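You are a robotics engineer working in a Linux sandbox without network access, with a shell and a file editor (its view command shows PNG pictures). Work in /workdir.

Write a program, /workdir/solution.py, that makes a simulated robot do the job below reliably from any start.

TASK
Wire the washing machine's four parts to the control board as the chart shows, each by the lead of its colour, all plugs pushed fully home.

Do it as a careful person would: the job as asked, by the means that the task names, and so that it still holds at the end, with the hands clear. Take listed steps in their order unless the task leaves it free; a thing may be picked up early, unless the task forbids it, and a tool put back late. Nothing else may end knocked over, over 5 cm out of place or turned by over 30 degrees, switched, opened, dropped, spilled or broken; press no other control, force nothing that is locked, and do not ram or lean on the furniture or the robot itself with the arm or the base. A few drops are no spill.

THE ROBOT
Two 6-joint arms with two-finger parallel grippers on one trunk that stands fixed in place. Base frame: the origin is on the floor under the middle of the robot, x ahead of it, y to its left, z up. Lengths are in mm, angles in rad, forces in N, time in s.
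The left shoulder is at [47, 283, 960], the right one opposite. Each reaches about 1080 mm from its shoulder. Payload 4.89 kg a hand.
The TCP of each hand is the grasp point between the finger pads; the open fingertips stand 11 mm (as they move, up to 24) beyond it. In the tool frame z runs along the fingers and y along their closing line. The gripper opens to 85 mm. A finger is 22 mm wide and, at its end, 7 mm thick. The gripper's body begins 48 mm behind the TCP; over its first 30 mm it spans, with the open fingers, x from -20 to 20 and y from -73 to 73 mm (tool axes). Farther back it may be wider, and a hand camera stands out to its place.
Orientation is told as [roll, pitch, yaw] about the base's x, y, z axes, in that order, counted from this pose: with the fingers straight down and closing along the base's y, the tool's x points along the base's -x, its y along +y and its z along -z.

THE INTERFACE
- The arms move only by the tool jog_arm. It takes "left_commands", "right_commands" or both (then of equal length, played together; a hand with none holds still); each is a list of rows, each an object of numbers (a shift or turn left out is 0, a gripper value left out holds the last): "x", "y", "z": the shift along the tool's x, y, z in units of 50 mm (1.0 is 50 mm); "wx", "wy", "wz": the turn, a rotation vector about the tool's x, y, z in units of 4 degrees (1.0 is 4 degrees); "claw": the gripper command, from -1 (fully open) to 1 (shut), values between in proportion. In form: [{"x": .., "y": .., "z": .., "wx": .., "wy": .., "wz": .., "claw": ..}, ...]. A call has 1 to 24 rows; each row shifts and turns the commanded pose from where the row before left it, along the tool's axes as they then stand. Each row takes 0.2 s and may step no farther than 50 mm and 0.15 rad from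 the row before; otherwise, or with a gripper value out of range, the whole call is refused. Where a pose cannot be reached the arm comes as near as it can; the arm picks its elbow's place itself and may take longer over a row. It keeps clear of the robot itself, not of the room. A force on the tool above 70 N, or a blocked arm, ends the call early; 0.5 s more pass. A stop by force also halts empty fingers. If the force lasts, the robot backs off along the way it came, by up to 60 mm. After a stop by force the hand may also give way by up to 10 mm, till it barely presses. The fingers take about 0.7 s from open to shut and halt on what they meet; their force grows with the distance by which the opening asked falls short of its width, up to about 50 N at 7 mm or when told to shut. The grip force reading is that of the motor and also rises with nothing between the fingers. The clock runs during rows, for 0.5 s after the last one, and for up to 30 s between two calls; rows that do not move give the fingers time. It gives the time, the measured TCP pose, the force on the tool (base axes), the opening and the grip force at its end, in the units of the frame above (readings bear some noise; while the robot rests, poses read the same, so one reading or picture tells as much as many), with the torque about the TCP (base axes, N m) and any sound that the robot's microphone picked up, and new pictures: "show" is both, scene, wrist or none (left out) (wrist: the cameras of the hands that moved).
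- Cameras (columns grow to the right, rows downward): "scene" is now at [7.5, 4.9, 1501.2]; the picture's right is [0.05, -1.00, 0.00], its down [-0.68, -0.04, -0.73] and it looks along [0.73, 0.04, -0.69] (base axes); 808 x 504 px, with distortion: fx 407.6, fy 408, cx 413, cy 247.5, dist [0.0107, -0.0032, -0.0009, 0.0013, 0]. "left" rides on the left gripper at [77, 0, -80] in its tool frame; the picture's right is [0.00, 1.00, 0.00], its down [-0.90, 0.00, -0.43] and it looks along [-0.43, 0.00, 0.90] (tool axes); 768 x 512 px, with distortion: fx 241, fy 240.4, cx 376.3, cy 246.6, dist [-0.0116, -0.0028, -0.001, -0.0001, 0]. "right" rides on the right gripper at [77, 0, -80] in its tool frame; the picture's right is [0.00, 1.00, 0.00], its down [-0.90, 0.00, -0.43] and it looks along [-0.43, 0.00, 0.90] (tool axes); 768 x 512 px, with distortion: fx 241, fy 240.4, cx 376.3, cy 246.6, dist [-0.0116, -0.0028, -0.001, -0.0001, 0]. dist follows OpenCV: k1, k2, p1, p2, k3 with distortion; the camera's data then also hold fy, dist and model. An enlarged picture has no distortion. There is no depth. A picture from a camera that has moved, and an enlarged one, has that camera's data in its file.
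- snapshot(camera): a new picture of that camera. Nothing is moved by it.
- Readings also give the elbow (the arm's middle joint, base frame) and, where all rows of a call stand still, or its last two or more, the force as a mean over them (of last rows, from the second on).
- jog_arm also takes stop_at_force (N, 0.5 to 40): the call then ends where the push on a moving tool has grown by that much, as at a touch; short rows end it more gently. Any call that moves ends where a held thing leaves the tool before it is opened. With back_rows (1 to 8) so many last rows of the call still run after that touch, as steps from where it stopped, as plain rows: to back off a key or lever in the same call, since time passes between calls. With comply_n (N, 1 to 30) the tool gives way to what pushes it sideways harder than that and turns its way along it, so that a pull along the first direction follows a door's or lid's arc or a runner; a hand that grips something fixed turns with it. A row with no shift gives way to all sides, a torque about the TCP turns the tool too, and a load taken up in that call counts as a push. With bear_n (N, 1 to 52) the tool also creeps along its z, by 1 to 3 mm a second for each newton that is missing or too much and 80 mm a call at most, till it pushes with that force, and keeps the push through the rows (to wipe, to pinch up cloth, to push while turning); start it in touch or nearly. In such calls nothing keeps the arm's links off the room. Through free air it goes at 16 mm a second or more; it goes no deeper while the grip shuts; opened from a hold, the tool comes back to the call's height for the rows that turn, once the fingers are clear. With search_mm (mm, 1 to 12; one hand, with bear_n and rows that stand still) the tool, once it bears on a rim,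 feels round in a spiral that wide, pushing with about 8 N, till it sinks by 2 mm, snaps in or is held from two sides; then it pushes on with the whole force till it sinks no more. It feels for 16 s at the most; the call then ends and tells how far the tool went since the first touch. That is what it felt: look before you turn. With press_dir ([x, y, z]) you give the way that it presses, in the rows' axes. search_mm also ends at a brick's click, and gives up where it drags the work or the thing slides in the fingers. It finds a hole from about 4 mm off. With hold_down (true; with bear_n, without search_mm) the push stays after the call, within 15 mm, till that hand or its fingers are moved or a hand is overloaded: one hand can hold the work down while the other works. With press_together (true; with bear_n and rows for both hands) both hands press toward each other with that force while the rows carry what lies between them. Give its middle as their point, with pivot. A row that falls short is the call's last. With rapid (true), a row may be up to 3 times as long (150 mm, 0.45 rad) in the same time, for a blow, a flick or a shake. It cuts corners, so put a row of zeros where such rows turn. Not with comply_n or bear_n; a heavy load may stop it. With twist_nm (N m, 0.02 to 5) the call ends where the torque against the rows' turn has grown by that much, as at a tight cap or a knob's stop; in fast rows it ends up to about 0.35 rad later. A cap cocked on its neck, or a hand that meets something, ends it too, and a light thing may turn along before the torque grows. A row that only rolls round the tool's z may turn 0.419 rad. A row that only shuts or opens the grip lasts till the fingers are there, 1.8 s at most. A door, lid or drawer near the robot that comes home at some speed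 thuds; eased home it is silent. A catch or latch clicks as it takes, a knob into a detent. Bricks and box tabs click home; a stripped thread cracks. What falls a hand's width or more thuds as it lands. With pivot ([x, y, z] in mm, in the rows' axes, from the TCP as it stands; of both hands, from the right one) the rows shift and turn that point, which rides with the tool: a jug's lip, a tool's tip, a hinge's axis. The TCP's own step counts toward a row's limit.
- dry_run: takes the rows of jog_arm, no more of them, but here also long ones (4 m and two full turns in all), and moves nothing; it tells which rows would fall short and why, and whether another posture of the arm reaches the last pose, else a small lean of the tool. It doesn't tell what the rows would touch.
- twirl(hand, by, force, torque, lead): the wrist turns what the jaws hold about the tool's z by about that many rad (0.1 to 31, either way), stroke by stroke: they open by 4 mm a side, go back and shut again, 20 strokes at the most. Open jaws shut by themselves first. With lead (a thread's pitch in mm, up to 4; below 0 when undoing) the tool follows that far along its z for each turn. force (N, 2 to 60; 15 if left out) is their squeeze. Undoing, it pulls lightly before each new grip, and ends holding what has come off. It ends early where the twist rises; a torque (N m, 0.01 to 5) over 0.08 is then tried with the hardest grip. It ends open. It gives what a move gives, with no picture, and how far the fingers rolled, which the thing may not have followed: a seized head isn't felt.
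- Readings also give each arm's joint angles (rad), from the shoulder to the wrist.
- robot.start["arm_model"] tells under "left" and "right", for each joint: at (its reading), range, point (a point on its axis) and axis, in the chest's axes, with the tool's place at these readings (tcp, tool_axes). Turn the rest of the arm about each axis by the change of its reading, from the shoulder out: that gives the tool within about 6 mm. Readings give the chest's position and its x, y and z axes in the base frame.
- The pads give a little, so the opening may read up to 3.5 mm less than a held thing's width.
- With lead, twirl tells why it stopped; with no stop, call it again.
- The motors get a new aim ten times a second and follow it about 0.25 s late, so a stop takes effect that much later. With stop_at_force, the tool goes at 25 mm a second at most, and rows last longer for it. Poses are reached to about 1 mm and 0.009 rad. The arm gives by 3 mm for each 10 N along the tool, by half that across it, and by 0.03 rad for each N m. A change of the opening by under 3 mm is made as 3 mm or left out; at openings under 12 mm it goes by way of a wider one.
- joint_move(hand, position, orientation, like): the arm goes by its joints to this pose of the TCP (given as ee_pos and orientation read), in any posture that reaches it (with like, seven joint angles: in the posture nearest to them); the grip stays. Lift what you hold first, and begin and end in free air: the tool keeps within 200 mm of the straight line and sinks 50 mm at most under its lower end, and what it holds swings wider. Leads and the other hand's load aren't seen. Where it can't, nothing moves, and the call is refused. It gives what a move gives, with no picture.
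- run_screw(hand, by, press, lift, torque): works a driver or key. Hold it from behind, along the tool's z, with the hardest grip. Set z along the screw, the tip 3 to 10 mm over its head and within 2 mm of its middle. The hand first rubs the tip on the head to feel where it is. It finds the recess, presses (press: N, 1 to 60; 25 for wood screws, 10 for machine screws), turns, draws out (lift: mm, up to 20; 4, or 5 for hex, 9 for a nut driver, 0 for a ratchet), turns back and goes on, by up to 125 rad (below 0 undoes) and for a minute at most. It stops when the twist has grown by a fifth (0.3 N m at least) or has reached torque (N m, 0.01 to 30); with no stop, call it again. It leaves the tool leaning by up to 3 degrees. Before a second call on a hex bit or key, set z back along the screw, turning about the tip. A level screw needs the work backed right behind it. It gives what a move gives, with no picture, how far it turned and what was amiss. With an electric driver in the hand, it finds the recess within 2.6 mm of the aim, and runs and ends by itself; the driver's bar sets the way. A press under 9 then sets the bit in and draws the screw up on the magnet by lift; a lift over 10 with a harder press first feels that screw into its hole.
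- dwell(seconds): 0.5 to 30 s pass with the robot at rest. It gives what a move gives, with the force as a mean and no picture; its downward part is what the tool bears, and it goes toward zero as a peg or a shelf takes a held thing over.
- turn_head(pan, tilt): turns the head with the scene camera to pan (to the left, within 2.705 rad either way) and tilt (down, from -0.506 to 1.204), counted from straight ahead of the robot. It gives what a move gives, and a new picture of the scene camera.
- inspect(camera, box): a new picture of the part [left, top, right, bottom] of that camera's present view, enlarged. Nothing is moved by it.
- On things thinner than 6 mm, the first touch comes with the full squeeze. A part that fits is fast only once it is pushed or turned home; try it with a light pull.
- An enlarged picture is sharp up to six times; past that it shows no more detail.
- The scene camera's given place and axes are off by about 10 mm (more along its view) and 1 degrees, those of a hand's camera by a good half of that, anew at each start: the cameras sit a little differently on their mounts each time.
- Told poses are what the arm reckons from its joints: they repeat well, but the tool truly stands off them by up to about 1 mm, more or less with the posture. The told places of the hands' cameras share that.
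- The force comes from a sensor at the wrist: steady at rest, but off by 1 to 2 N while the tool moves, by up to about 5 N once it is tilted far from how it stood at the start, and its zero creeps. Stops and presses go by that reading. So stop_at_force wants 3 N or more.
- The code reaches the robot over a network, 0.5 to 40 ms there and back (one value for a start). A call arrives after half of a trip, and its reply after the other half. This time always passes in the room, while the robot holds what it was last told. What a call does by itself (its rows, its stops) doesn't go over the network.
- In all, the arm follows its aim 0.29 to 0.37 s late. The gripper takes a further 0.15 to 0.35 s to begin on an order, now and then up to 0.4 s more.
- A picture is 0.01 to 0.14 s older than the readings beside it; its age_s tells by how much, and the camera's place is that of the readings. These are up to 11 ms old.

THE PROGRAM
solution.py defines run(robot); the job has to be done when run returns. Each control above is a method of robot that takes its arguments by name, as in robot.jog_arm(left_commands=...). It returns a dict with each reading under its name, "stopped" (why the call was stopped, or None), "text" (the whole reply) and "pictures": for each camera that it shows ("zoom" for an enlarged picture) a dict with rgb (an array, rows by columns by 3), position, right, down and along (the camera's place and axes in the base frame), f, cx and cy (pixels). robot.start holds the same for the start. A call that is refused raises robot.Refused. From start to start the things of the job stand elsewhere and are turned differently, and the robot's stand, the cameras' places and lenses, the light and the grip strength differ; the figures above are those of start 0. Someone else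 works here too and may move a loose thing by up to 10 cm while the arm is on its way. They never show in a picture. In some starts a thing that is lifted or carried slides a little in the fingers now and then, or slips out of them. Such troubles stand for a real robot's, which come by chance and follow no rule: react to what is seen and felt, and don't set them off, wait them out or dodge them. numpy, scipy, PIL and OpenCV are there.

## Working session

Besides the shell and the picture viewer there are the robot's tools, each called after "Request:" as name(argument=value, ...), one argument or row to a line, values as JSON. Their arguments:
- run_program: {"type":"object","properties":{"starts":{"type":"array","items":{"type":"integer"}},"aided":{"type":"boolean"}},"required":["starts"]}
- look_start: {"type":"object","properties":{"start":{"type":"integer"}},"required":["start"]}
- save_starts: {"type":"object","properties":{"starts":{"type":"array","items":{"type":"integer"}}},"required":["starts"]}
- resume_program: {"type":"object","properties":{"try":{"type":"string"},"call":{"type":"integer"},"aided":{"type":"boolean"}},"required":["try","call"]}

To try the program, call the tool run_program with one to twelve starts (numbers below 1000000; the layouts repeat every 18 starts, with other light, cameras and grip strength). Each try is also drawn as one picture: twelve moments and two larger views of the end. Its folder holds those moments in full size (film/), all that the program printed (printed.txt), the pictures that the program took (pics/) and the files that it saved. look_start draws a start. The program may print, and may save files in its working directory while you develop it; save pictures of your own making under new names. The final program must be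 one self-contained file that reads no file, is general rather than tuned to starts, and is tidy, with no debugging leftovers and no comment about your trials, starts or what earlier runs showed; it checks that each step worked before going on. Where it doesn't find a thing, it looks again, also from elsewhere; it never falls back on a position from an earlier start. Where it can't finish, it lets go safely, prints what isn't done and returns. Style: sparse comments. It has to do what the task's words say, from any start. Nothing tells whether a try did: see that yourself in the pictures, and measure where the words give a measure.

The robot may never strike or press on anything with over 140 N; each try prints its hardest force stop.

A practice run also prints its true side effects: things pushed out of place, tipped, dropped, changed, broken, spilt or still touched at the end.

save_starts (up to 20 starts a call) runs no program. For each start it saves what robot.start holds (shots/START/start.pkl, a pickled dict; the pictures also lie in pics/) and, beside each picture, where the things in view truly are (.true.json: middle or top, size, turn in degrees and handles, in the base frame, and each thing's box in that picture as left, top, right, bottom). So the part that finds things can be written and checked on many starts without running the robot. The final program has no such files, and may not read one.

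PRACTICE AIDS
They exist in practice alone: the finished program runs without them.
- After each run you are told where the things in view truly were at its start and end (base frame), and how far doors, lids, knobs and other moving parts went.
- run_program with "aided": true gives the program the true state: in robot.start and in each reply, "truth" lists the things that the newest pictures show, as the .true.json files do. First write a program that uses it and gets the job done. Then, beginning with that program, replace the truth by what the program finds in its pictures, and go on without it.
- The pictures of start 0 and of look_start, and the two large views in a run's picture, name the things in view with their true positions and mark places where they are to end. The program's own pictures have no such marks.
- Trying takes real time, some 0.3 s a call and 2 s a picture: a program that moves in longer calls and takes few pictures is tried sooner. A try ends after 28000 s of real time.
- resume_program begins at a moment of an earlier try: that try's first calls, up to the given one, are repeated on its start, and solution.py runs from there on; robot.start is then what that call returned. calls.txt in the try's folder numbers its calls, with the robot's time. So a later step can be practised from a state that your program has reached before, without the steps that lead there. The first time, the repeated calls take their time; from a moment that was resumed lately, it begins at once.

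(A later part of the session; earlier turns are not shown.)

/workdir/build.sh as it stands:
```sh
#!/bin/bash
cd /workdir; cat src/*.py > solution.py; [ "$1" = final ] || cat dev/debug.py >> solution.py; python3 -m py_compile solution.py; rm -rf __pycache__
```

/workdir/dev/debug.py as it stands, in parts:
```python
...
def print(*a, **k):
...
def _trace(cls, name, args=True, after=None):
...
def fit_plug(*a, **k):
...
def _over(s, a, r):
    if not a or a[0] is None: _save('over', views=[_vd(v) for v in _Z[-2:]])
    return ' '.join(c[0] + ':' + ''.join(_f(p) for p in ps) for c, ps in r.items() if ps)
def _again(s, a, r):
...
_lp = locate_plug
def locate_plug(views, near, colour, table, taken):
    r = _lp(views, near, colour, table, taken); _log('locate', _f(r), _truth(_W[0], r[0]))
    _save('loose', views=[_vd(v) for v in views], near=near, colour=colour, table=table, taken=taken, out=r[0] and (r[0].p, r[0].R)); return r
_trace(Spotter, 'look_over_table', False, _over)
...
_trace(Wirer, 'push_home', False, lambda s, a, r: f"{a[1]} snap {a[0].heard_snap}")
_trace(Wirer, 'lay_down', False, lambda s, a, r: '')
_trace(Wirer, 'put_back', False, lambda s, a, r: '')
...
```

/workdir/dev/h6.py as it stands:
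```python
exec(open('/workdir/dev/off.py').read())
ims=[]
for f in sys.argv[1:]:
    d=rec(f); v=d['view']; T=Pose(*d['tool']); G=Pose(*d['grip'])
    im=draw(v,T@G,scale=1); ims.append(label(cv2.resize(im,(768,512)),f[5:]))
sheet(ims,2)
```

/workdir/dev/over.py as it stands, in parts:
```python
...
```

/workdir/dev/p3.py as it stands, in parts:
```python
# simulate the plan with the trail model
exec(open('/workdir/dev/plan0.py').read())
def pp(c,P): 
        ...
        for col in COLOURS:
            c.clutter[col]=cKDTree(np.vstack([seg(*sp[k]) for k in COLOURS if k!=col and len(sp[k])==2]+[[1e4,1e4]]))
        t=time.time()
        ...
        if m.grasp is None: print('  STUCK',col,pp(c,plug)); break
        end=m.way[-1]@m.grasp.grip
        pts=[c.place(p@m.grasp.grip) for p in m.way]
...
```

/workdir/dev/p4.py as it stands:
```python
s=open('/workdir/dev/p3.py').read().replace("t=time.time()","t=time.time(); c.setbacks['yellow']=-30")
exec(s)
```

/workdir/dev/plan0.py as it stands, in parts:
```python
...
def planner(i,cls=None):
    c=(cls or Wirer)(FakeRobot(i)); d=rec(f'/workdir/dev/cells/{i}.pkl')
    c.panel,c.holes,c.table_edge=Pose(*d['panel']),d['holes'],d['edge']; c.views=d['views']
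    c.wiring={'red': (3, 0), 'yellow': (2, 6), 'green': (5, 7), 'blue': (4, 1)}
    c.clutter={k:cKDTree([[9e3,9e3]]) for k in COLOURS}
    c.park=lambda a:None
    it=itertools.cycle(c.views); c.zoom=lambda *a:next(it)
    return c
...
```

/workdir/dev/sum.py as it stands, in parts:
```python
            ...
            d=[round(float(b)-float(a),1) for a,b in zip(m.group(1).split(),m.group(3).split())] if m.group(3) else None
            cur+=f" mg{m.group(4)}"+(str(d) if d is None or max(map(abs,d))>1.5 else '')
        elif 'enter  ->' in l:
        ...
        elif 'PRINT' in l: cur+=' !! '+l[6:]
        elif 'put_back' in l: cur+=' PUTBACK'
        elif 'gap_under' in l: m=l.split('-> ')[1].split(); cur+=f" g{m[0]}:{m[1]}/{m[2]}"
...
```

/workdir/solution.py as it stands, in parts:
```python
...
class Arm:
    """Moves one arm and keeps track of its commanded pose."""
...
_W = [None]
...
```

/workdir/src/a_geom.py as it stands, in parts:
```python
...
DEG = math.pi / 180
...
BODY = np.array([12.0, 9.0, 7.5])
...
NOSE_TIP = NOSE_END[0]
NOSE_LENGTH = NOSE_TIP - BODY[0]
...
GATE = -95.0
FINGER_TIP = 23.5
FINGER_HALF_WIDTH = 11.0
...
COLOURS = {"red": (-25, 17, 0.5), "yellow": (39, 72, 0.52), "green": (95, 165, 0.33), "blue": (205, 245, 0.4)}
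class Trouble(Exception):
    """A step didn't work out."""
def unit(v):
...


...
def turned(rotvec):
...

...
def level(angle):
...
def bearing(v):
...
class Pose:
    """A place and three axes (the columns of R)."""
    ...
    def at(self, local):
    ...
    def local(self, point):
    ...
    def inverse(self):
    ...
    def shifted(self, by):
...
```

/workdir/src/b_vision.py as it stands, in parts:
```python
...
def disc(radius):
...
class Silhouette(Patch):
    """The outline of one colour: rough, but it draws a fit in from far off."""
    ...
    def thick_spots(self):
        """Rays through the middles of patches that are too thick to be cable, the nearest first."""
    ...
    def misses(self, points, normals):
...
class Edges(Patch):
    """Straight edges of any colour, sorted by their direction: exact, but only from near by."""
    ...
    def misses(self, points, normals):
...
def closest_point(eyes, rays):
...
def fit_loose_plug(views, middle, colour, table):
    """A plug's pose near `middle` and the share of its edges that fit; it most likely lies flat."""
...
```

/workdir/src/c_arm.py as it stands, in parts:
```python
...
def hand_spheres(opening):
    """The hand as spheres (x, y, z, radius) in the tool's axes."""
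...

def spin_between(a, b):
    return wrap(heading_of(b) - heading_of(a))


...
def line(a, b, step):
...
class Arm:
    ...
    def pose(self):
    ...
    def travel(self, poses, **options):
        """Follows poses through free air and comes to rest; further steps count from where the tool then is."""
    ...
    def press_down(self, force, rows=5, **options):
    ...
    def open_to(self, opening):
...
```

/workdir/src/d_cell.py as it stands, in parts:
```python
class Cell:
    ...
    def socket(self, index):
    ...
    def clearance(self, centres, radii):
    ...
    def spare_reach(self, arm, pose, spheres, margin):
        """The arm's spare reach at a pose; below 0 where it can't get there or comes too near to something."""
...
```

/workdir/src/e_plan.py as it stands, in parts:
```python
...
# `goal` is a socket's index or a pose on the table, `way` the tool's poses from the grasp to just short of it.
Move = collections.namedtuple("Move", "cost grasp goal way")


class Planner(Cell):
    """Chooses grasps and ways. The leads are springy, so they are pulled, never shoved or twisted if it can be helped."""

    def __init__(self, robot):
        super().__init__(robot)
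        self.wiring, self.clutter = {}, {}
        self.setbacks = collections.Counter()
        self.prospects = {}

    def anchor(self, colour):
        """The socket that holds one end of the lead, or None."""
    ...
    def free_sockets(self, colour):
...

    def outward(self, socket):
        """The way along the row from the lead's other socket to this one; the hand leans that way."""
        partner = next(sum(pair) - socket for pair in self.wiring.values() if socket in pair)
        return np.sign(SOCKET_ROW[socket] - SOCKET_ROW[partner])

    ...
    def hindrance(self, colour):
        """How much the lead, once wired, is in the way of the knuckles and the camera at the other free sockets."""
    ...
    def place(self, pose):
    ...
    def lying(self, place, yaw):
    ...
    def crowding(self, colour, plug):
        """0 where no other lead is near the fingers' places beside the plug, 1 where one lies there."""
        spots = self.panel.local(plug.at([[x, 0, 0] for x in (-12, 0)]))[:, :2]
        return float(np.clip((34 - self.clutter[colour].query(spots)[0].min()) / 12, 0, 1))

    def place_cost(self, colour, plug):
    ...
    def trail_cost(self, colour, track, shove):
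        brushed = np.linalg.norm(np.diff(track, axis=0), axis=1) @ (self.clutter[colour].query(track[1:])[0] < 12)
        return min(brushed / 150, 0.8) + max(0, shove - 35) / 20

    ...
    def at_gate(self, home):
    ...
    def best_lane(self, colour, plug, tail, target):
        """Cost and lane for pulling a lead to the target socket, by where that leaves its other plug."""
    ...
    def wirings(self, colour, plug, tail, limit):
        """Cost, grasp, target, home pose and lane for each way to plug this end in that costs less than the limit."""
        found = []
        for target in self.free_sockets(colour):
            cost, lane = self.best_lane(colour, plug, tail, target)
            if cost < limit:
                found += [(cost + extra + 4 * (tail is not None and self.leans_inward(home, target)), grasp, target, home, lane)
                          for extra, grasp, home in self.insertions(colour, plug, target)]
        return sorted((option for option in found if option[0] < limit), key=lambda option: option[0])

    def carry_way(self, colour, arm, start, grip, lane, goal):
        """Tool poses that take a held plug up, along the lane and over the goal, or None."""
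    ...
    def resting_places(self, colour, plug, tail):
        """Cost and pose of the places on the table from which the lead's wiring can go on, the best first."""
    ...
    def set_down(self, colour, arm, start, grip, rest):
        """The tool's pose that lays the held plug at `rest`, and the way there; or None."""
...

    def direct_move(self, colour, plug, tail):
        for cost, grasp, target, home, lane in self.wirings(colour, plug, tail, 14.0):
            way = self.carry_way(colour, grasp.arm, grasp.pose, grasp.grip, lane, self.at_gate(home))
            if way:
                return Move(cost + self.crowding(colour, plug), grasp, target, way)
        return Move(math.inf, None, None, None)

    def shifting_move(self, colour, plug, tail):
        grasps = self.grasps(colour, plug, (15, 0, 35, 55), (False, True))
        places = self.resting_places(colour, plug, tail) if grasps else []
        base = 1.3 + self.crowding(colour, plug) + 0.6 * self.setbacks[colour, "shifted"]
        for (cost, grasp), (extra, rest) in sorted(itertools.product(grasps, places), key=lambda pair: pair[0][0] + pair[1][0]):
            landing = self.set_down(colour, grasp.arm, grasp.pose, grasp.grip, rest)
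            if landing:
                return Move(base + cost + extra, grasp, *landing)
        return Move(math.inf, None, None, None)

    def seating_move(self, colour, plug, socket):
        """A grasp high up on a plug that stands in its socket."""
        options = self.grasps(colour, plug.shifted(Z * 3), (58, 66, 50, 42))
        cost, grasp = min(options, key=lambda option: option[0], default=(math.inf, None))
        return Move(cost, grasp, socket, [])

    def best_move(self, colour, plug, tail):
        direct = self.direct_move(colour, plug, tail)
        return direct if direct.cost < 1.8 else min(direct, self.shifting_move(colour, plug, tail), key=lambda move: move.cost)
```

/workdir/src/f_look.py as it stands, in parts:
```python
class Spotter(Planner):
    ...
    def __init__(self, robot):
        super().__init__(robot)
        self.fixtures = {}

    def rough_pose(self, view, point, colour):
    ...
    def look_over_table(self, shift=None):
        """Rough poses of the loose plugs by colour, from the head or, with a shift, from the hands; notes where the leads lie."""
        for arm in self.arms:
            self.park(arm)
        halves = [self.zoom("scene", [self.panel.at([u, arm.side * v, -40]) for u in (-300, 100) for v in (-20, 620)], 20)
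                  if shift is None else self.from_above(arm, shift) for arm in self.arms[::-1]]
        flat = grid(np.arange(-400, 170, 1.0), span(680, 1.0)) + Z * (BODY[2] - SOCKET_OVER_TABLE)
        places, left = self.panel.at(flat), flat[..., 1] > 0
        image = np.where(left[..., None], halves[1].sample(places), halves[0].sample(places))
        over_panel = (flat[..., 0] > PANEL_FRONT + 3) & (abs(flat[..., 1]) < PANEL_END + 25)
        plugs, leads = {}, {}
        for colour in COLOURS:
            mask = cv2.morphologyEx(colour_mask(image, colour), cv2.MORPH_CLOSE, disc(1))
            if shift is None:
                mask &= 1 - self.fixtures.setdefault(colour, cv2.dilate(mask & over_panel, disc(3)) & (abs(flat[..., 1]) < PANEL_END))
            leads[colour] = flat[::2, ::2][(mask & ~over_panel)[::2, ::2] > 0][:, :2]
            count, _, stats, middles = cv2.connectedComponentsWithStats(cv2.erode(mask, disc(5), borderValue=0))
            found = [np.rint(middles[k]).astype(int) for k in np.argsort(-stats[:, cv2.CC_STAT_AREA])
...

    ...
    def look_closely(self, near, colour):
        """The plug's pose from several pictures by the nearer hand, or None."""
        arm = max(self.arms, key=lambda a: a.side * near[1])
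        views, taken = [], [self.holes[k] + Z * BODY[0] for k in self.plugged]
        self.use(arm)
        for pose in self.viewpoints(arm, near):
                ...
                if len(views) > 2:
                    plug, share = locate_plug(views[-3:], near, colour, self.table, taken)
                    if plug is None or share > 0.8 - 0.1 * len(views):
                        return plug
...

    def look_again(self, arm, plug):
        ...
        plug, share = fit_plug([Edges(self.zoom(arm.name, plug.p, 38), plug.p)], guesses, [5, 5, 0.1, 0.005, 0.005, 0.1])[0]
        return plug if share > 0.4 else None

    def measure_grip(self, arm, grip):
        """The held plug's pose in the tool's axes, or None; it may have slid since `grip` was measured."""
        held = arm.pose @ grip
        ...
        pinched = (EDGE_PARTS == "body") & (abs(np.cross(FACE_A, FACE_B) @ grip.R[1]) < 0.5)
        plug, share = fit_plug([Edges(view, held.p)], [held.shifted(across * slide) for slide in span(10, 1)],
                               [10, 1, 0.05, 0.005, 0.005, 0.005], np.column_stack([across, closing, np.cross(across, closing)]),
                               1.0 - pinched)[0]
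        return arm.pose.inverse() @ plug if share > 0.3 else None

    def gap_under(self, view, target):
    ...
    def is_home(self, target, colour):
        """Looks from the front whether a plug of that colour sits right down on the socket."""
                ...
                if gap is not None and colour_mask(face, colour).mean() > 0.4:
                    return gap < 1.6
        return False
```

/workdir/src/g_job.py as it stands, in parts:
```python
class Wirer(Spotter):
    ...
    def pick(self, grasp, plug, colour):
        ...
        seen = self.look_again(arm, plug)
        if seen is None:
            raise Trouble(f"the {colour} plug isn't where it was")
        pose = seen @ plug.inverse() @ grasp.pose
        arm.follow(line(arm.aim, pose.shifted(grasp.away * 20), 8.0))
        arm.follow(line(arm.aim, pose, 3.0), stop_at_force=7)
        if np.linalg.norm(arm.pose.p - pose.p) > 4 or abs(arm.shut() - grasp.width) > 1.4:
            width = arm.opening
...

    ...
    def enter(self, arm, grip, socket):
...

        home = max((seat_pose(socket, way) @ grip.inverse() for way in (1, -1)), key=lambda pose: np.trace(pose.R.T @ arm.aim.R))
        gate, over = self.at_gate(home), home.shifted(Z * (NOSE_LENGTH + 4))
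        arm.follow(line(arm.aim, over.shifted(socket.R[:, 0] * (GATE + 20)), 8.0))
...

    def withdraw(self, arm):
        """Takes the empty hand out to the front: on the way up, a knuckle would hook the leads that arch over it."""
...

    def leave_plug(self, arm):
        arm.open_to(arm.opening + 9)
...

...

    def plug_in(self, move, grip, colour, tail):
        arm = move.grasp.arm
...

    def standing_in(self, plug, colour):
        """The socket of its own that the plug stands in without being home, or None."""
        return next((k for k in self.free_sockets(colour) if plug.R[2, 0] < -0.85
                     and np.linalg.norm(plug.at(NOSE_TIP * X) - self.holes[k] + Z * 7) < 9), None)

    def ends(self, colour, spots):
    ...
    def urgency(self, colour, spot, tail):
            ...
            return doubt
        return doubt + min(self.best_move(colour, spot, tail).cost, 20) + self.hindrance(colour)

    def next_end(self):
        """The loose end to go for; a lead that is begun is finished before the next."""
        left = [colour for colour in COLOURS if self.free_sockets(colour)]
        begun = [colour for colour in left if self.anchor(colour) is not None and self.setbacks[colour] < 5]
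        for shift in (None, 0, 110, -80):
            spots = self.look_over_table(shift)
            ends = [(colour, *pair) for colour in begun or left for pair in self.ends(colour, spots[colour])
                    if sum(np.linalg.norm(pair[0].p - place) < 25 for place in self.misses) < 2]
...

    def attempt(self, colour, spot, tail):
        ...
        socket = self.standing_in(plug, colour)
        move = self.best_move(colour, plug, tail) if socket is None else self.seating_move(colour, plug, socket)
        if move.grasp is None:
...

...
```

```bash
cd /workdir && cp -r src /tmp/src_v4 && python3 - <<'EOF'
import re
def sub(f,a,b):
    s=open(f).read(); assert s.count(a)==1,(f,a,s.count(a)); open(f,'w').write(s.replace(a,b))
B,E,F,G='src/b_vision.py','src/e_plan.py','src/f_look.py','src/g_job.py'
# --- vision
s=open(B).read(); i=s.index('def locate_plug')
open(B,'w').write(s[:i]+'''def locate_plug(views, near, colour, table, plausible):
    """The pose and fit of a loose plug seen in several views, at a place that is `plausible`."""
    rough = [Silhouette(view, near, colour, 70.0, 0.4) for view in views]
    best, tried = (None, 0.0), []
    for pair in itertools.combinations(rough, 2):
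        for rays in itertools.product(*(s.thick_spots()[:3] for s in pair)):
            middle, miss = closest_point([s.eye for s in pair], rays)
            if miss < 5 and best[1] < 0.5 and plausible(middle) and all(np.linalg.norm(middle - place) > 15 for place in tried):
                tried.append(middle)
                best = max(best, fit_loose_plug(views, middle, colour, table), key=lambda fit: fit[1])
    return best


def find_crossings(masks):
    """The upper colour, the lower colour and the pixel wherever one lead cuts another's outline in two."""
    found = []
    for lower, mask in masks.items():
        count, labels, stats, _ = cv2.connectedComponentsWithStats(mask)
        pieces = [np.uint8(labels == k) for k in range(1, count) if stats[k, cv2.CC_STAT_AREA] > 40]
        gaps = np.uint8(sum((cv2.dilate(piece, disc(9)) for piece in pieces), 0 * mask) > 1)
        for upper in sorted(set(masks) - {lower}):
            _, _, stats, middles = cv2.connectedComponentsWithStats(gaps & masks[upper])
            found += [(upper, lower, (round(y), round(x))) for (x, y), area in zip(middles[1:], stats[1:, cv2.CC_STAT_AREA]) if area > 8]
    return found
''')
# --- planner
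sub(E,'''Move = collections.namedtuple("Move", "cost grasp goal way")
''','''Move = collections.namedtuple("Move", "cost grasp goal way")
NO_MOVE = Move(math.inf, None, None, None)
Crossing = collections.namedtuple("Crossing", "upper lower place")


def cheapest(*moves):
    return min(moves, key=lambda move: move.cost)
''')
sub(E,'''        self.wiring, self.clutter = {}, {}
''','''        self.wiring, self.leads, self.other_leads, self.other_plugs, self.crossings = {}, {}, {}, {}, []
''')
sub(E,'''    def outward(self''','''    def covered(self, colour):
        return any(crossing.lower == colour for crossing in self.crossings)

    def outward(self''')
sub(E,'''        """0 where no other lead is near the fingers' places beside the plug, 1 where one lies there."""
        spots = self.panel.local(plug.at([[x, 0, 0] for x in (-12, 0)]))[:, :2]
        return float(np.clip((34 - self.clutter[colour].query(spots)[0].min()) / 12, 0, 1))
''','''        """0 where the fingers' places beside the plug are free, 1 where a cable lies there, more for a plug."""
        spots = self.panel.local(plug.at([[x, 0, 0] for x in (-12, 0)]))[:, :2]
        cable, body = (others[colour].query(spots)[0].min() for others in (self.other_leads, self.other_plugs))
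        return float(np.clip((34 - cable) / 12, 0, 1) + 4 * np.clip((38 - body) / 10, 0, 1))
''')
sub(E,'self.clutter[colour].query(track','self.other_leads[colour].query(track')
sub(E,'''            cost, lane = self.best_lane(colour, plug, tail, target)
''','''            cost, lane = self.best_lane(colour, plug, tail, target)
            cost += self.crowding(colour, plug)
''')
s=open(E).read(); i=s.index('    def direct_move')
open(E,'w').write(s[:i]+'''    def direct_move(self, colour, plug, tail):
        for cost, grasp, target, home, lane in self.wirings(colour, plug, tail, 16.0):
            way = self.carry_way(colour, grasp.arm, grasp.pose, grasp.grip, lane, self.at_gate(home))
            if way:
                return Move(cost, grasp, target, way)
        return NO_MOVE

    def shifting_move(self, colour, plug, places):
        """The best way to lay the plug down at one of the places."""
        grasps = self.grasps(colour, plug, (15, 0, 35, 55), (False, True))
        base = 1.3 + self.crowding(colour, plug) + 0.5 * self.setbacks[colour, "shifted"] ** 2
        for (cost, grasp), (extra, rest) in sorted(itertools.product(grasps, places), key=lambda pair: pair[0][0] + pair[1][0]):
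            landing = self.set_down(colour, grasp.arm, grasp.pose, grasp.grip, rest)
            if landing:
                return Move(base + cost + extra, grasp, *landing)
        return NO_MOVE

    def uncrossed_places(self, colour, plug):
        """Where the plug may be laid to swing its end of the lead off the lead that it lies on."""
        own = [crossing for crossing in self.crossings if colour in crossing[:2]]
        nearest = min(own, key=lambda crossing: np.linalg.norm(crossing.place - self.place(plug)), default=None)
        if nearest is None or nearest.upper != colour:
            return []
        end, under = (self.place(plug) - nearest.place) @ [1, 1j], (self.leads[nearest.lower] - nearest.place) @ [1, 1j]
        beside = (under * abs(end) / end)[(abs(under) > 25) & (abs(under) < abs(end) + 30)]
        beside = beside[beside.real > 0]
        if len(beside) == 0:
            return []
        way, found = np.sign(np.median(beside.imag)), []
        for margin in (60, 45):
            swing = way * (np.max(way * np.angle(beside)) + margin / max(abs(end), 50))
            angle = np.angle(end) + swing
            rest = self.lying(nearest.place + level(angle)[:2] * abs(end), angle)
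            found.append((2 + abs(swing) + (60 - margin) / 30 + 2 * self.place_cost(colour, rest), rest))
        return found

    def seating_move(self, colour, plug, socket):
        """A grasp high up on a plug that stands in its socket."""
        options = self.grasps(colour, plug.shifted(Z * 3), (58, 66, 50, 42))
        return cheapest(NO_MOVE, *(Move(cost, grasp, socket, []) for cost, grasp in options))

    def best_move(self, colour, plug, tail):
        """A lead that lies under another waits if it can, since it would take the other along onto the board."""
        move = self.direct_move(colour, plug, tail)
        if move.cost > 1.8:
            move = cheapest(move, self.shifting_move(colour, plug, self.resting_places(colour, plug, tail)))
        move = move._replace(cost=move.cost + self.hindrance(colour) + 12 * self.covered(colour))
        return move if tail is None else cheapest(move, self.shifting_move(colour, plug, self.uncrossed_places(colour, plug)))
''')
# --- looking
sub(F,'        self.fixtures = {}\n','        self.fixtures, self.eyes = {}, []\n')
sub(F,'        plugs, leads = {}, {}\n','        plugs, masks = {}, {}\n')
sub(F,'''            leads[colour] = flat[::2, ::2][(mask & ~over_panel)[::2, ::2] > 0][:, :2]
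''','''            masks[colour] = mask & ~over_panel
''')
sub(F,'''        for colour in COLOURS:
            self.clutter[colour] = cKDTree(np.vstack([leads[c] for c in COLOURS if c != colour] + [[1e4, 1e4]]))
        return plugs
''','''        self.eyes = [view.pose.p for view in halves]
        self.leads = {colour: flat[::2, ::2][mask[::2, ::2] > 0][:, :2] for colour, mask in masks.items()}
        self.crossings = [Crossing(upper, lower, flat[pixel][:2]) for upper, lower, pixel in find_crossings(masks)
                          if self.free_sockets(upper) and self.free_sockets(lower)]
        for colour in COLOURS:
            others, nowhere = [c for c in COLOURS if c != colour], [[1e4, 1e4]]
            self.other_leads[colour] = cKDTree(np.vstack([self.leads[c] for c in others] + nowhere))
            self.other_plugs[colour] = cKDTree([self.place(plug @ Pose(X * x, np.eye(3)))
                                                for c in others for plug in plugs[c] for x in (0, 15)] + nowhere)
        return plugs
''')
sub(F,'''        arm = max(self.arms, key=lambda a: a.side * near[1])
        views, taken = [], [self.holes[k] + Z * BODY[0] for k in self.plugged]
''','''        def plausible(place):
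            off_sight = min(np.linalg.norm(np.cross(place - near, unit(near - eye))) for eye in self.eyes)
            return (off_sight < 25 and np.linalg.norm(place - near) < 120 and self.clearance(place[None], 0) > 0.5
                    and all(np.linalg.norm(place - self.holes[k] - Z * BODY[0]) > 15 for k in self.plugged))

        arm, views = max(self.arms, key=lambda a: a.side * near[1]), []
''')
sub(F,'self.table, taken)','self.table, plausible)')
sub(F,'if plug is None or share > 0.8 - 0.1 * len(views):','if plug is None or share > max(0.74 - 0.08 * len(views), 0.36):')
sub(F,'return plug if share > 0.4 else None','return plug if share > 0.48 else None')
sub(F,'it may have slid since `grip` was measured','it may have slid or tipped since `grip` was taken')
sub(F,'''        plug, share = fit_plug([Edges(view, held.p)], [held.shifted(across * slide) for slide in span(10, 1)],
                               [10, 1, 0.05, 0.005, 0.005, 0.005], np.column_stack([across, closing, np.cross(across, closing)]),
                               1.0 - pinched)[0]
        return arm.pose.inverse() @ plug if share > 0.3 else None
''','''        pads = Pose(Z * 20, np.eye(3))
        guesses = [(arm.pose @ Pose(pads.p, turned(Y * tip * DEG)) @ pads.inverse() @ grip).shifted(across * slide)
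                   for slide in span(10, 1) for tip in span(28, 4)]
        plug, share = fit_plug([Edges(view, held.p)], guesses, [10, 1, 0.6, 0.005, 0.2, 0.005],
                               np.column_stack([across, closing, np.cross(across, closing)]), 1.0 - pinched)[0]
        return arm.pose.inverse() @ plug if share > 0.4 else None
''')
sub(F,'return gap < 1.6','return gap < 2.4')
# --- job
sub(G,'''        if seen is None:
''','''        if seen is None:
            self.misses.append(plug.p)
''')
sub(G,'np.linalg.norm(arm.pose.p - pose.p) > 4 or','np.linalg.norm(arm.pose.p - pose.p) > 3 or')
sub(G,'''        gate, over = self.at_gate(home)''','''        if self.spare_reach(arm, home, hand_spheres(30), -1.5) < 1:
            return False
        gate, over = self.at_gate(home)''')
s=open(G).read(); i=s.index('    def leave_plug'); j=s.index('    def plug_in')
open(G,'w').write(s[:i]+'''    def leave_plug(self, arm, socket):
        """Lets go of a seated plug, draws the fingers past its side and takes the hand out."""
        start, outward = arm.aim, unit(-arm.aim.R[:, 2] * [1, 1, 0])
        lower, upper = fingertip_corners(start) - socket.p
        clear = start.shifted(outward * (BODY[2] + 3 - upper @ outward) + Z * max(20 - lower[2], 0))
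        corners = [start] + [clear.shifted(self.panel.R @ [u, 0, z]) for u, z in ((-2, 0), (-30, 0), (-55, -20), (GATE - 25, -20))]
        arm.open_to(27)
        arm.travel([pose for a, b in zip(corners, corners[1:]) for pose in line(a, b, 5.0)], stop_at_force=8)
        self.withdraw(arm)

    def press_on_back(self, arm, socket):
        """Pushes with the fingertips on the plug's back, astride its sleeve, so that nothing can slide."""
        above = arm.aim.shifted(socket.p + Z * (2 * BODY[0] + NOSE_LENGTH) - fingertip_corners(arm.aim)[0])
        arm.open_to(24)
        if arm.travel(line(arm.aim, above, 4.0), stop_at_force=12):
            arm.open_to(9)
            arm.press_down(52, 8)
            arm.press_down(2, 3)

    def push_home(self, arm, target, colour):
        """Pushes straight down, harder each time, till the plug snaps; then lets go and draws back to the front."""
        for force in (30, 38):
            arm.press_down(force)
            if arm.heard_snap or arm.reply["stopped"]:
                break
        arm.press_down(2, 3)
        if not arm.heard_snap:
            self.press_on_back(arm, self.socket(target))
        self.plugged[target] = colour
        self.prospects.clear()
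        self.leave_plug(arm, self.socket(target))
        if not arm.heard_snap and not self.is_home(target, colour):
            del self.plugged[target]
            raise Trouble(f"the {colour} plug hasn't gone home")

'''+s[j:])
sub('src/c_arm.py','''def spin_between''','''def fingertip_corners(tool):
    """The two corners of the fingers' ends, midway between the fingers, the lower one first."""
    corners = tool.at([[side * FINGER_HALF_WIDTH, 0, FINGER_TIP] for side in (-1, 1)])
    return corners[np.argsort(corners[:, 2])]


def spin_between''')
sub(G,'''        return next((k for k in self.free_sockets(colour) if plug.R[2, 0] < -0.85
                     and np.linalg.norm(plug.at(NOSE_TIP * X) - self.holes[k] + Z * 7) < 9), None)
''','''        return next((k for k in self.free_sockets(colour) if abs(plug.R[2, 0]) > 0.85
                     and np.linalg.norm(plug.p - self.holes[k] - Z * (NOSE_TIP - 7)) < 9), None)
''')
sub(G,'''        return doubt + min(self.best_move(colour, spot, tail).cost, 20) + self.hindrance(colour)''','''        return doubt + min(self.best_move(colour, spot, tail).cost, 30)''')
sub(G,'''        left = [colour for colour in COLOURS if self.free_sockets(colour)]
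        begun = [colour for colour in left if self.anchor(colour) is not None and self.setbacks[colour] < 5]
        for shift in (None, 0, 110, -80):
            spots = self.look_over_table(shift)
''','''        left = [colour for colour in COLOURS if self.free_sockets(colour)]
        for shift in (None, 0, 110, -80):
            spots = self.look_over_table(shift)
            begun = [c for c in left if self.anchor(c) is not None and self.setbacks[c] < 5 and not self.covered(c)]
''')
sub(G,'''        move = self.best_move(colour, plug, tail) if socket is None''','''        if socket is not None and plug.R[2, 0] > 0:
            plug = plug @ Pose(np.zeros(3), turned(Y * math.pi))
        move = self.best_move(colour, plug, tail) if socket is None''')
# --- debug hooks
D='dev/debug.py'
sub(D,'table=table, taken=taken,','table=table,')
sub(D,"for c, ps in r.items() if ps)","for c, ps in r.items() if ps) + ' X ' + ' '.join(f'{a[0]}/{b[0]}{p}' for a, b, p in s.crossings)")
sub(D,'''_trace(Wirer, 'lay_down\'''','''_trace(Wirer, 'press_on_back', False, lambda s, a, r: f"corner {a[1].local(fingertip_corners(a[0].pose)[0])} open {a[0].opening}")
_trace(Wirer, 'lay_down\'''')
sub('dev/plan0.py',"    c.clutter={k:cKDTree([[9e3,9e3]]) for k in COLOURS}\n","")
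sub('dev/p3.py','c.clutter[col]=','c.other_plugs[col]=cKDTree([c.place(p@Pose(X*x,np.eye(3))) for k in COLOURS if k!=col for p in sp[k] for x in (0,15)]+[[1e4,1e4]]); c.other_leads[col]=')
sub('dev/p3.py',"        end=m.way","        c.crossings=[x for x in c.crossings if x.upper!=col]\n        end=m.way")
sub('dev/sum.py',"        elif 'put_back' in l:","        elif 'press_on_back' in l: cur+=' BACK'+l.split('corner')[1]\n        elif 'put_back' in l:")
sub('dev/sum.py',"            cur+=f\" mg{m.group(4)}\"","            a=[float(x) for x in re.findall(r'\\] (-?[\\d.]+)',l[l.index('->'):])]; cur+=(f' tip{a[1]-a[0]:.0f}' if m.group(3) and abs(a[1]-a[0])>4 else '')\n            cur+=f\" mg{m.group(4)}\"")
EOF
./build.sh && cat > dev/c2.py <<'EOF'
exec(open('/workdir/dev/plan0.py').read())
for i in range(18):
    c=planner(i); sp=c.look_over_table(); print(i,[(a[0],b[0],p) for a,b,p in c.crossings])
    for col in COLOURS:
        for s in sp[col]:
            for cost,rest in c.uncrossed_places(col,s)[:1]: print('    ',col,pp(c,s),'->',pp(c,rest),round(cost,1))
EOF
python3 dev/c2.py
```

```text
0 [('b', 'g', array([-92., 217.]))]
     blue (-82,482,92) -> (43,445,60) 2.5
     blue (-72,134,-88) -> (-172,187,-159) 4.6
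1 []
2 [('g', 'b', array([-179.,  266.]))]
     green (-186,342,88) -> (-105,285,15) 3.4
     green (-197,-5,-91) -> (-396,102,-143) 41.0
3 [('y', 'r', array([-148., -206.])), ('y', 'r', array([-139., -285.]))]
     yellow (-78,-457,-76) -> (-190,-460,-106) 6.5
     yellow (-166,-121,104) -> (-74,-160,32) 6.2
4 [('g', 'b', array([-128.,  258.]))]
     green (-128,316,91) -> (-73,239,-19) 7.0
     green (-128,-32,-89) -> (-308,31,-128) 26.2
5 []
6 []
7 []
8 []
9 []
10 []
11 [('y', 'r', array([-130., -261.])), ('b', 'g', array([-168.,  161.]))]
     yellow (-69,-433,-73) -> (-262,-387,-136) 19.3
     yellow (-176,-98,98) -> (7,-161,36) 9.2
     blue (-157,418,87) -> (44,307,35) 8.9
     blue (-166,69,-98) -> (-258,147,-171) 19.0
12 []
13 []
14 []
15 [('y', 'r', array([-129., -206.])), ('r', 'y', array([-142., -268.]))]
     red (-107,-372,-76) -> (-243,-310,-157) 16.3
     yellow (-138,-107,88) -> (-38,-167,23) 9.3
16 []
17 []
```

```bash
cd /workdir && python3 - <<'EOF'
E='src/e_plan.py'
s=open(E).read(); i=s.index('        end, under = (self.place(plug)'); j=s.index('    def seating_move')
open(E,'w').write(s[:i]+'''        end, under = self.place(plug) - nearest.place, self.leads[nearest.lower] - nearest.place
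        length = np.linalg.norm(end)
        beside = under[(under @ end > 20 * length) & (np.linalg.norm(under, axis=1) < length + 20)]
        if len(beside) == 0:
            return []
        along, found = unit(beside.mean(0)), []
        across = -unit(end - along * (end @ along))
        for margin in (42, 30):
            offset = (beside @ across).max() + margin
            swung = along * math.sqrt(max(length ** 2 - offset ** 2, 30 ** 2)) + across * offset
            rest = self.lying(nearest.place + swung, bearing(unit(swung) + along))
            found.append((2 + (42 - margin) / 30 + self.place_cost(colour, rest), rest))
        return found

'''+s[j:])
EOF
./build.sh; python3 dev/c2.py | grep -v '\[\]'; (python3 dev/p3.py 0 2 3 & python3 dev/p3.py 4 11 15 > /tmp/o2; wait; cat /tmp/o2)
```

```text
0 [('b', 'g', array([-92., 217.]))]
     blue (-82,482,92) -> (3,464,75) 2.0
     blue (-72,134,-88) -> (-168,179,-131) 2.3
2 [('g', 'b', array([-179.,  266.]))]
     green (-186,342,88) -> (-117,311,56) 2.0
     green (-197,-5,-91) -> (-273,11,-104) 10.8
3 [('y', 'r', array([-148., -206.])), ('y', 'r', array([-139., -285.]))]
     yellow (-78,-457,-76) -> (-148,-467,-84) 2.0
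     yellow (-166,-121,104) -> (-94,-138,69) 2.0
4 [('g', 'b', array([-128.,  258.]))]
     green (-128,316,91) -> (-71,250,18) 3.8
     green (-128,-32,-89) -> (-251,-5,-109) 9.0
11 [('y', 'r', array([-130., -261.])), ('b', 'g', array([-168.,  161.]))]
     yellow (-69,-433,-73) -> (-174,-438,-95) 2.8
     yellow (-176,-98,98) -> (-48,-113,72) 5.0
     blue (-157,418,87) -> (-40,384,67) 2.0
     blue (-166,69,-98) -> (-242,108,-126) 8.4
15 [('y', 'r', array([-129., -206.])), ('r', 'y', array([-142., -268.]))]
     red (-107,-372,-76) -> (-223,-341,-122) 6.8
     yellow (-138,-107,88) -> (-58,-137,61) 4.8

== 0 [839.  40.] b(-82,482,92) l15 3.3 S(3,464,75) | r(-103,-106,95) r15 5.6 S(-160,280,96) | r(-126,-66,-84) r52 3.8 >3 | r(-153,256,135) l58 2.2 >0 | g(-154,-20,-103) r15 4.9 S(-100,-360,-91) | g(-93,-12,89) l40 3.1 >5 | g(-103,-330,-124) r52 2.3 >7 | y(-200,13,98) l58 3.9 >2 | y(-143,-167,-133) r40 3.8 >6 | b(-72,134,-88) l15 4.5 S(-160,-240,-100) | b(-100,103,80) l58 2.2 >1 | b(-140,-70,-132) l52 2.4 >4 SPIN-138 | 
== 2 [ 840. -111.] g(-186,342,88) l15 4.3 S(-117,311,56) | g(-197,-5,-91) r58 3.3 >7 | g(-99,-10,123) r52 4.0 >5 | b(-193,80,-95) r58 2.2 >4 | b(-150,210,135) l40 2.0 >1 | y(-136,-27,81) r15 2.8 S(-160,160,87) | y(-160,160,87) l58 1.3 >2 | y(-166,-151,-139) r58 1.2 >6 | r(-89,-95,105) r15 2.6 S(-160,320,99) | r(-107,-24,-81) r58 0.8 >3 | r(-138,265,132) l40 0.7 >0 | 
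== 3 [890.  39.] y(-78,-457,-76) r15 3.3 S(-148,-467,-84) | b(-161,83,-93) l15 6.1 S(-130,-80,-89) | b(-130,-80,-89) r40 4.6 >4 | b(-126,224,129) l40 3.8 >1 | r(-197,-15,102) l15 4.6 S(-160,280,93) | r(-144,-68,-87) r40 2.9 >3 | r(-155,255,136) l46 1.6 >0 | g(-121,28,-95) r0 6.2 S(-100,-320,-90) | g(-97,28,90) l40 3.9 >5 | g(-111,-327,-125) r40 1.7 >7 | y(-166,-121,104) r15 6.8 S(-160,160,91) | y(-160,160,91) l58 4.6 >2 | y(-151,-161,-135) r36f 3.3 >6 | 
== 4 [841. -10.] g(-128,316,91) l15 5.5 S(-71,250,18) | r(-86,-84,100) r15 6.5 S(-160,240,100) | r(-103,-103,-81) r58 4.7 >3 | r(-172,242,140) l58 2.3 >0 | g(-128,-32,-89) r15 6.6 S(-160,-360,-97) | g(-118,-15,83) l40 4.0 >5 | g(-140,-312,-132) r58 3.1 >7 | b(-162,120,-111) l15 5.5 S(-130,-120,-98) | b(-81,225,82) l15 3.5 S(-160,280,94) | b(-134,-67,-86) r58 1.5 >4 | b(-138,217,132) l46 1.5 >1 | y(-170,-135,104) r15 2.3 S(-160,120,96) | y(-160,120,96) l58 0.7 >2 | y(-112,-182,-126) r40 0.7 >6 | 
== 11 [840. -10.] b(-157,418,87) l15 3.3 S(-40,384,67) | y(-69,-433,-73) r15 3.7 S(-162,-441,-93) | r(-117,-70,91) r15 5.9 S(-160,320,93) | r(-143,-28,-87) r58 3.7 >3 | r(-139,265,132) l52 3.3 >0 | g(-192,-3,-100) r15 5.5 S(-130,-360,-90) | g(-131,-12,90) l40 3.3 >5 | g(-121,-322,-128) r58 2.1 >7 | y(-176,-98,98) l15 5.8 S(-100,120,84) | y(-100,120,84) l58 3.7 >2 | y(-124,-177,-128) r46 3.7 >6 | b(-166,69,-98) l15 4.5 S(-160,-120,-102) | b(-86,220,78) l58 2.4 >1 | b(-138,-71,-132) l46 2.7 >4 SPIN-138 | 
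== 15 [841. -10.] b(-180,53,-94) r40 3.4 >4 | b(-142,215,133) l46 2.5 >1 | y(-138,-107,88) r15 6.5 S(-68,-128,65) | r(-116,-31,90) l15 3.8 S(-160,320,94) | r(-138,-27,-86) r58 1.6 >3 | r(-139,265,132) l52 1.3 >0 | g(-110,92,-98) r15 4.9 S(-160,-320,-96) | g(-125,26,84) l52 2.7 >5 | g(-157,-301,-136) r58 1.2 >7 | y(-68,-128,65) r15 3.3 S(-160,80,91) | y(-160,80,91) l58 0.7 >2 | y(-134,-172,-131) r46 0.7 >6 | 
```

```bash
cd /workdir && python3 - <<'EOF'
E='src/e_plan.py'
s=open(E).read()
a=s[s.index('        move = move._replace(cost'):]
s=s.replace(a,'''        delay = self.hindrance(colour) + 12 * self.covered(colour)
        move = move._replace(cost=move.cost + delay)
        if tail is not None and delay > 3:
            move = cheapest(move, self.shifting_move(colour, plug, self.uncrossed_places(colour, plug)))
        return move
''')
open(E,'w').write(s)
EOF
./build.sh; cat >> solution.py <<'EOF'
_pd = Arm.press_down
def _weak(self, force, *a, **k):
    return _pd(self, 5 if force in (30, 38) and len(_W[0].plugged) in (0, 1, 4, 7) else force, *a, **k)
Arm.press_down = _weak
EOF
```

```text
(no output)
```

Request:
run_program(
  starts=[18,33],
)

```text
start 18: the program ran to its end; ended at 793 s after 358 calls; force stops 0; side effects: none; picture: runs/019_start18/film.png
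truly, at the start (base frame, mm): red lead middle [753.0, -239.0, 743.0]; red plug middle [736.0, -63.0, 747.0], turned 6.0 degrees; red plug middle [771.0, -414.0, 747.0], turned -174.0 degrees; blue lead middle [753.0, 346.0, 744.0]; blue plug middle [758.0, 524.0, 747.0], turned 1.0 degrees; blue plug middle [767.0, 171.0, 747.0], turned -179.0 degrees; yellow lead middle [660.0, -119.0, 743.0]; yellow plug middle [640.0, 57.0, 747.0], turned 6.0 degrees; yellow plug middle [679.0, -294.0, 747.0], turned -174.0 degrees; green lead middle [724.0, 189.0, 743.0]; green plug middle [764.0, 361.0, 747.0], turned -13.0 degrees; green plug middle [684.0, 17.0, 747.0], turned 167.0 degrees
truly, at the end (base frame, mm): red lead middle [855.0, 191.0, 857.0]; red plug middle [840.0, 315.0, 796.0], turned 0.0 degrees; red plug middle [840.0, 64.0, 796.0], turned -180.0 degrees; blue lead middle [851.0, 126.0, 877.0]; blue plug middle [840.0, 210.0, 796.0], turned 0.0 degrees; blue plug middle [839.0, 16.0, 796.0], turned 180.0 degrees; yellow lead middle [834.0, -13.0, 866.0]; yellow plug middle [840.0, 112.0, 796.0], turned 0.0 degrees; yellow plug middle [840.0, -130.0, 796.0], turned 180.0 degrees; green lead middle [851.0, -140.0, 876.0]; green plug middle [840.0, -32.0, 796.0], turned 0.0 degrees; green plug middle [840.0, -230.0, 796.0], turned 180.0 degrees
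all four leads are wired

start 33: the program ran to its end; ended at 894 s after 381 calls; force stops 0; side effects: none; picture: runs/019_start33/film.png
truly, at the start (base frame, mm): red lead middle [720.0, -213.0, 744.0]; red plug middle [723.0, -38.0, 747.0], turned 0.0 degrees; red plug middle [732.0, -384.0, 748.0], turned -168.0 degrees; blue lead middle [672.0, 216.0, 743.0]; blue plug middle [685.0, 392.0, 747.0], turned -4.0 degrees; blue plug middle [660.0, 40.0, 747.0], turned 176.0 degrees; yellow lead middle [695.0, -290.0, 744.0]; yellow plug middle [701.0, -114.0, 747.0], turned -2.0 degrees; yellow plug middle [690.0, -465.0, 747.0], turned 178.0 degrees; green lead middle [757.0, 254.0, 743.0]; green plug middle [784.0, 428.0, 747.0], turned -9.0 degrees; green plug middle [730.0, 79.0, 747.0], turned 171.0 degrees
truly, at the end (base frame, mm): red lead middle [856.0, 143.0, 858.0]; red plug middle [840.0, 265.0, 796.0], turned 0.0 degrees; red plug middle [840.0, 14.0, 796.0], turned 180.0 degrees; blue lead middle [886.0, 65.0, 847.0]; blue plug middle [840.0, 160.0, 796.0], turned 0.0 degrees; blue plug middle [839.0, -34.0, 796.0], turned 180.0 degrees; yellow lead middle [847.0, -61.0, 865.0]; yellow plug middle [840.0, 62.0, 796.0], turned 0.0 degrees; yellow plug middle [840.0, -180.0, 796.0], turned 180.0 degrees; green lead middle [823.0, -190.0, 875.0]; green plug middle [840.0, -82.0, 796.0], turned -1.0 degrees; green plug middle [841.0, -280.0, 796.0], turned 180.0 degrees
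all four leads are wired
```

```bash
cd /workdir; python3 dev/sum.py runs/019_start18 runs/019_start33 | cut -c1-260; grep -h -B4 press_on_back runs/019_start18/trace.txt | cut -c1-150 | head -12
```

```text
== runs/019_start18 PRINT all four leads are wired
@38 r (-104,-105,8|96,0,-0)0.73 6.1 r15w18 (-160,240,8|96,-0,0) la0.78 o17.8
@59 r (-118,-99,8|-86,0,0)0.71 4.5 r58w18 3 la0.84 o17.8 mg0.77 STOP@78 b20 STOP@79(it sank and bears again, or is held from) e-7 b5 b5 b52 <snap> b2 STOP@87(the held thing left the tool; the comman) BACK [-0.3  1.2 23.7] open 7.3
@94 r (-160,255,8|133,0,-0)0.70 2.1 l58w18 0 la0.79 o17.8 mg0.73 e-7 b5 b5 b52 <snap> b2 STOP@120(the held thing left the tool; the comman) BACK [-0.6 -0.8 21.6] open 17.8
@126 b (-73,134,8|-89,-0,0)0.71 6.6 l15w18 (-130,-80,8|-95,-0,0) la0.78 o17.8
@147 b (-130,-80,8|-93,-0,0)0.72 4.0 r46w18 4 la0.86 o17.8 mg0.75 e-7 b30 <snap>
@174 b (-100,250,10|111,-11,-0)0.66 3.0 l58w18 1 la0.80 o17.8 mg0.85 e-7 b30 <snap>
@199 g (-155,-20,8|-103,0,0)0.68 3.9 r15w18 (-100,-360,8|-91,-0,0) la0.74 o17.8
@221 g (-99,-16,8|88,0,-1)0.63 2.1 l40w18 5 la0.79 o17.8 mg0.79 e-7 b5 b5 b52 <snap> b2 STOP@248(the held thing left the tool; the comman) BACK [ 0.5 -0.2 23.9] open 12.2 STOP@250
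@254 g (-92,-340,8|-115,0,-0)0.70 1.2 r52w18 7 la0.83 o17.8 mg0.80 STOP@272 b20 STOP@273(it sank and bears again, or is held from) e-7True[0.0, -1.7] b30 b38 <snap>
@282 y (-200,15,8|96,0,-0)0.71 0.9 l58w18 2 la0.78 o17.8 mg0.86 e-8 b30 <snap>
@309 y (-136,-177,8|-127,-1,-0)0.75 0.7 r40w18 6 la0.88 o17.8 mg0.88 e-7 b5 b5 b52 <snap> BACK [-0.3  0.1 23.5] open 10.1 g0:0.26/0.79 g1:0.08/0.71 g2:-0.07/0.80 g3:-0.31/0.80 g4:0.58/0.78 g5:-0.11/0.81 g6:-0.01/0.82 g7:0.32/0.78 !! all four leads are wired
== runs/019_start33 PRINT all four leads are wired
@38 b (-180,53,8|-94,0,0)0.71 4.4 r40w18 4 la0.86 o18.0 mg0.84 e-6 b5 b5 b52 <snap> b2 STOP@66(the held thing left the tool; the comman) BACK [ 0.6  0.3 24.8] open 9.6
@72 b (-139,231,8|121,-0,0)0.67 3.2 l58w18 1 la0.80 o18.0 mg0.80 e-7 b5 b5 b52 <snap> BACK [-0.6 -0.9 24.4] open 9.9
@104 y (-138,-107,8|88,0,-1)0.77 6.8 r15w18 (-67,-127,8|64,-0,0) la0.82 o18.0
@123 r (-116,-30,8|90,0,-1)0.69 3.9 l15w18 (-160,280,8|94,-0,0) la0.76 o18.0
@145 r (-159,281,8|94,0,-1)0.69 5.6 l15w18 (-160,360,8|97,-0,0) la0.78 o18.0
@164 r (-115,12,12|-81,-16,5)0.73 7.1 r58w18 3 la0.78 o18.0 tip-25 mg0.63[1.8, -0.2, -0.5] STOP@183 b20 STOP@184(it sank and bears again, or is held from) e7False[-95.2, -0.2] tip14 mg0.86 e-6 b30 <snap>
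@197 r (-134,280,8|119,0,-0)0.69 1.1 l58w18 0 la0.82 o18.0 mg0.82 e-8 b30 <snap>
@223 y (-126,45,8|84,0,-0)0.73 4.4 l58w18 2 la0.77 o18.0 mg0.86 e-7 b5 b5 b52 <snap> BACK [-0.3 -0.7 24.5] open 9.9
@256 y (-131,-180,8|-126,0,-0)0.74 3.5 r46w18 6 la0.82 o18.0 mg0.82 e-7 b30 <snap>
@282 g (-109,94,8|-100,0,1)0.64 3.8 r15w18 (-160,-320,8|-96,-0,0) la0.75 o18.0
@304 g (-135,24,8|84,-0,-1)0.65 1.4 l58w18 5 la0.72 o18.0 mg0.84 e-7 b30 <snap>
@332 g (-146,-313,8|-129,-0,-0)0.69 0.1 r58w18 7 la0.82 o18.0 mg0.78 e-7 b5 b5 b52 <snap> b2 STOP@358(the held thing left the tool; the comman) BACK [ 0.4 -0.5 23. ] open 16.8 g0:0.00/0.79 g1:0.53/0.77 g2:0.34/0.73 g3:0.47/0.72 g4:0.55/0.77 g5:-0.20/0.73 g6:0.
      [80] 5 [840.2  45.2 823.6] F [ 1.8 -0.2  3.5] o 17.8 
      [81] 5 [840.2  45.2 823.6] F [ 1.3 -0.4  5.4] o 17.8 
      [86] 52 [840.4  60.6 835.5] F [-5.6  2.1 51.2] o 9.4 heard: snap
      [87] 2 [840.1  61.1 836.2] F [1.8 0.2 0.8] o 7.3 stopped in row 3 (right hand): the held thing left the tool; the commanded pose is now the
[87 191s] press_on_back  -> corner [-0.3  1.2 23.7] open 7.3
--
      [113] 5 [840.9 332.1 824.7] F [1.6 1.1 3.5] o 17.8 
      [114] 5 [841.  332.1 824.7] F [-0.5  1.1  5.8] o 17.8 
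      [119] 52 [842.5 318.7 836.1] F [ 0.2 -1.5 49.4] o 12.2 heard: snap
      [120] 2 [840.3 318.5 834.3] F [0.3 1.9 1. ] o 17.8 stopped in row 3 (left hand): the held thing left the tool; the commanded pose is now the 
[120 260s] press_on_back  -> corner [-0.6 -0.8 21.6] open 17.8
--
```

```bash
cd /workdir && grep measure_grip runs/019_start33/trace.txt | sed -n 3,4p; python3 dev/over.py 019_start33 104 123 145 164; cp v/a.png v/b.png; python3 dev/h6.py runs/019_start33/rec_18*held.pkl; python3 - <<'EOF'
import cv2,numpy as np
a,b=cv2.imread('/workdir/v/a.png'),cv2.imread('/workdir/v/b.png'); cv2.imwrite('/workdir/v/a.png',np.vstack([a,b[:,:a.shape[1]]]))
EOF
```

```text
[180 416s] measure_grip  -> [-6.6  0.  27.1] 32.0 => [-4.8 -0.2 26.6] 6.7 0.63 open 18.0 
[186 444s] measure_grip  -> [-6.6  0.  27.1] 32.0 => [-5.4  0.2 27.1] 46.5 0.86 open 18.0 
```

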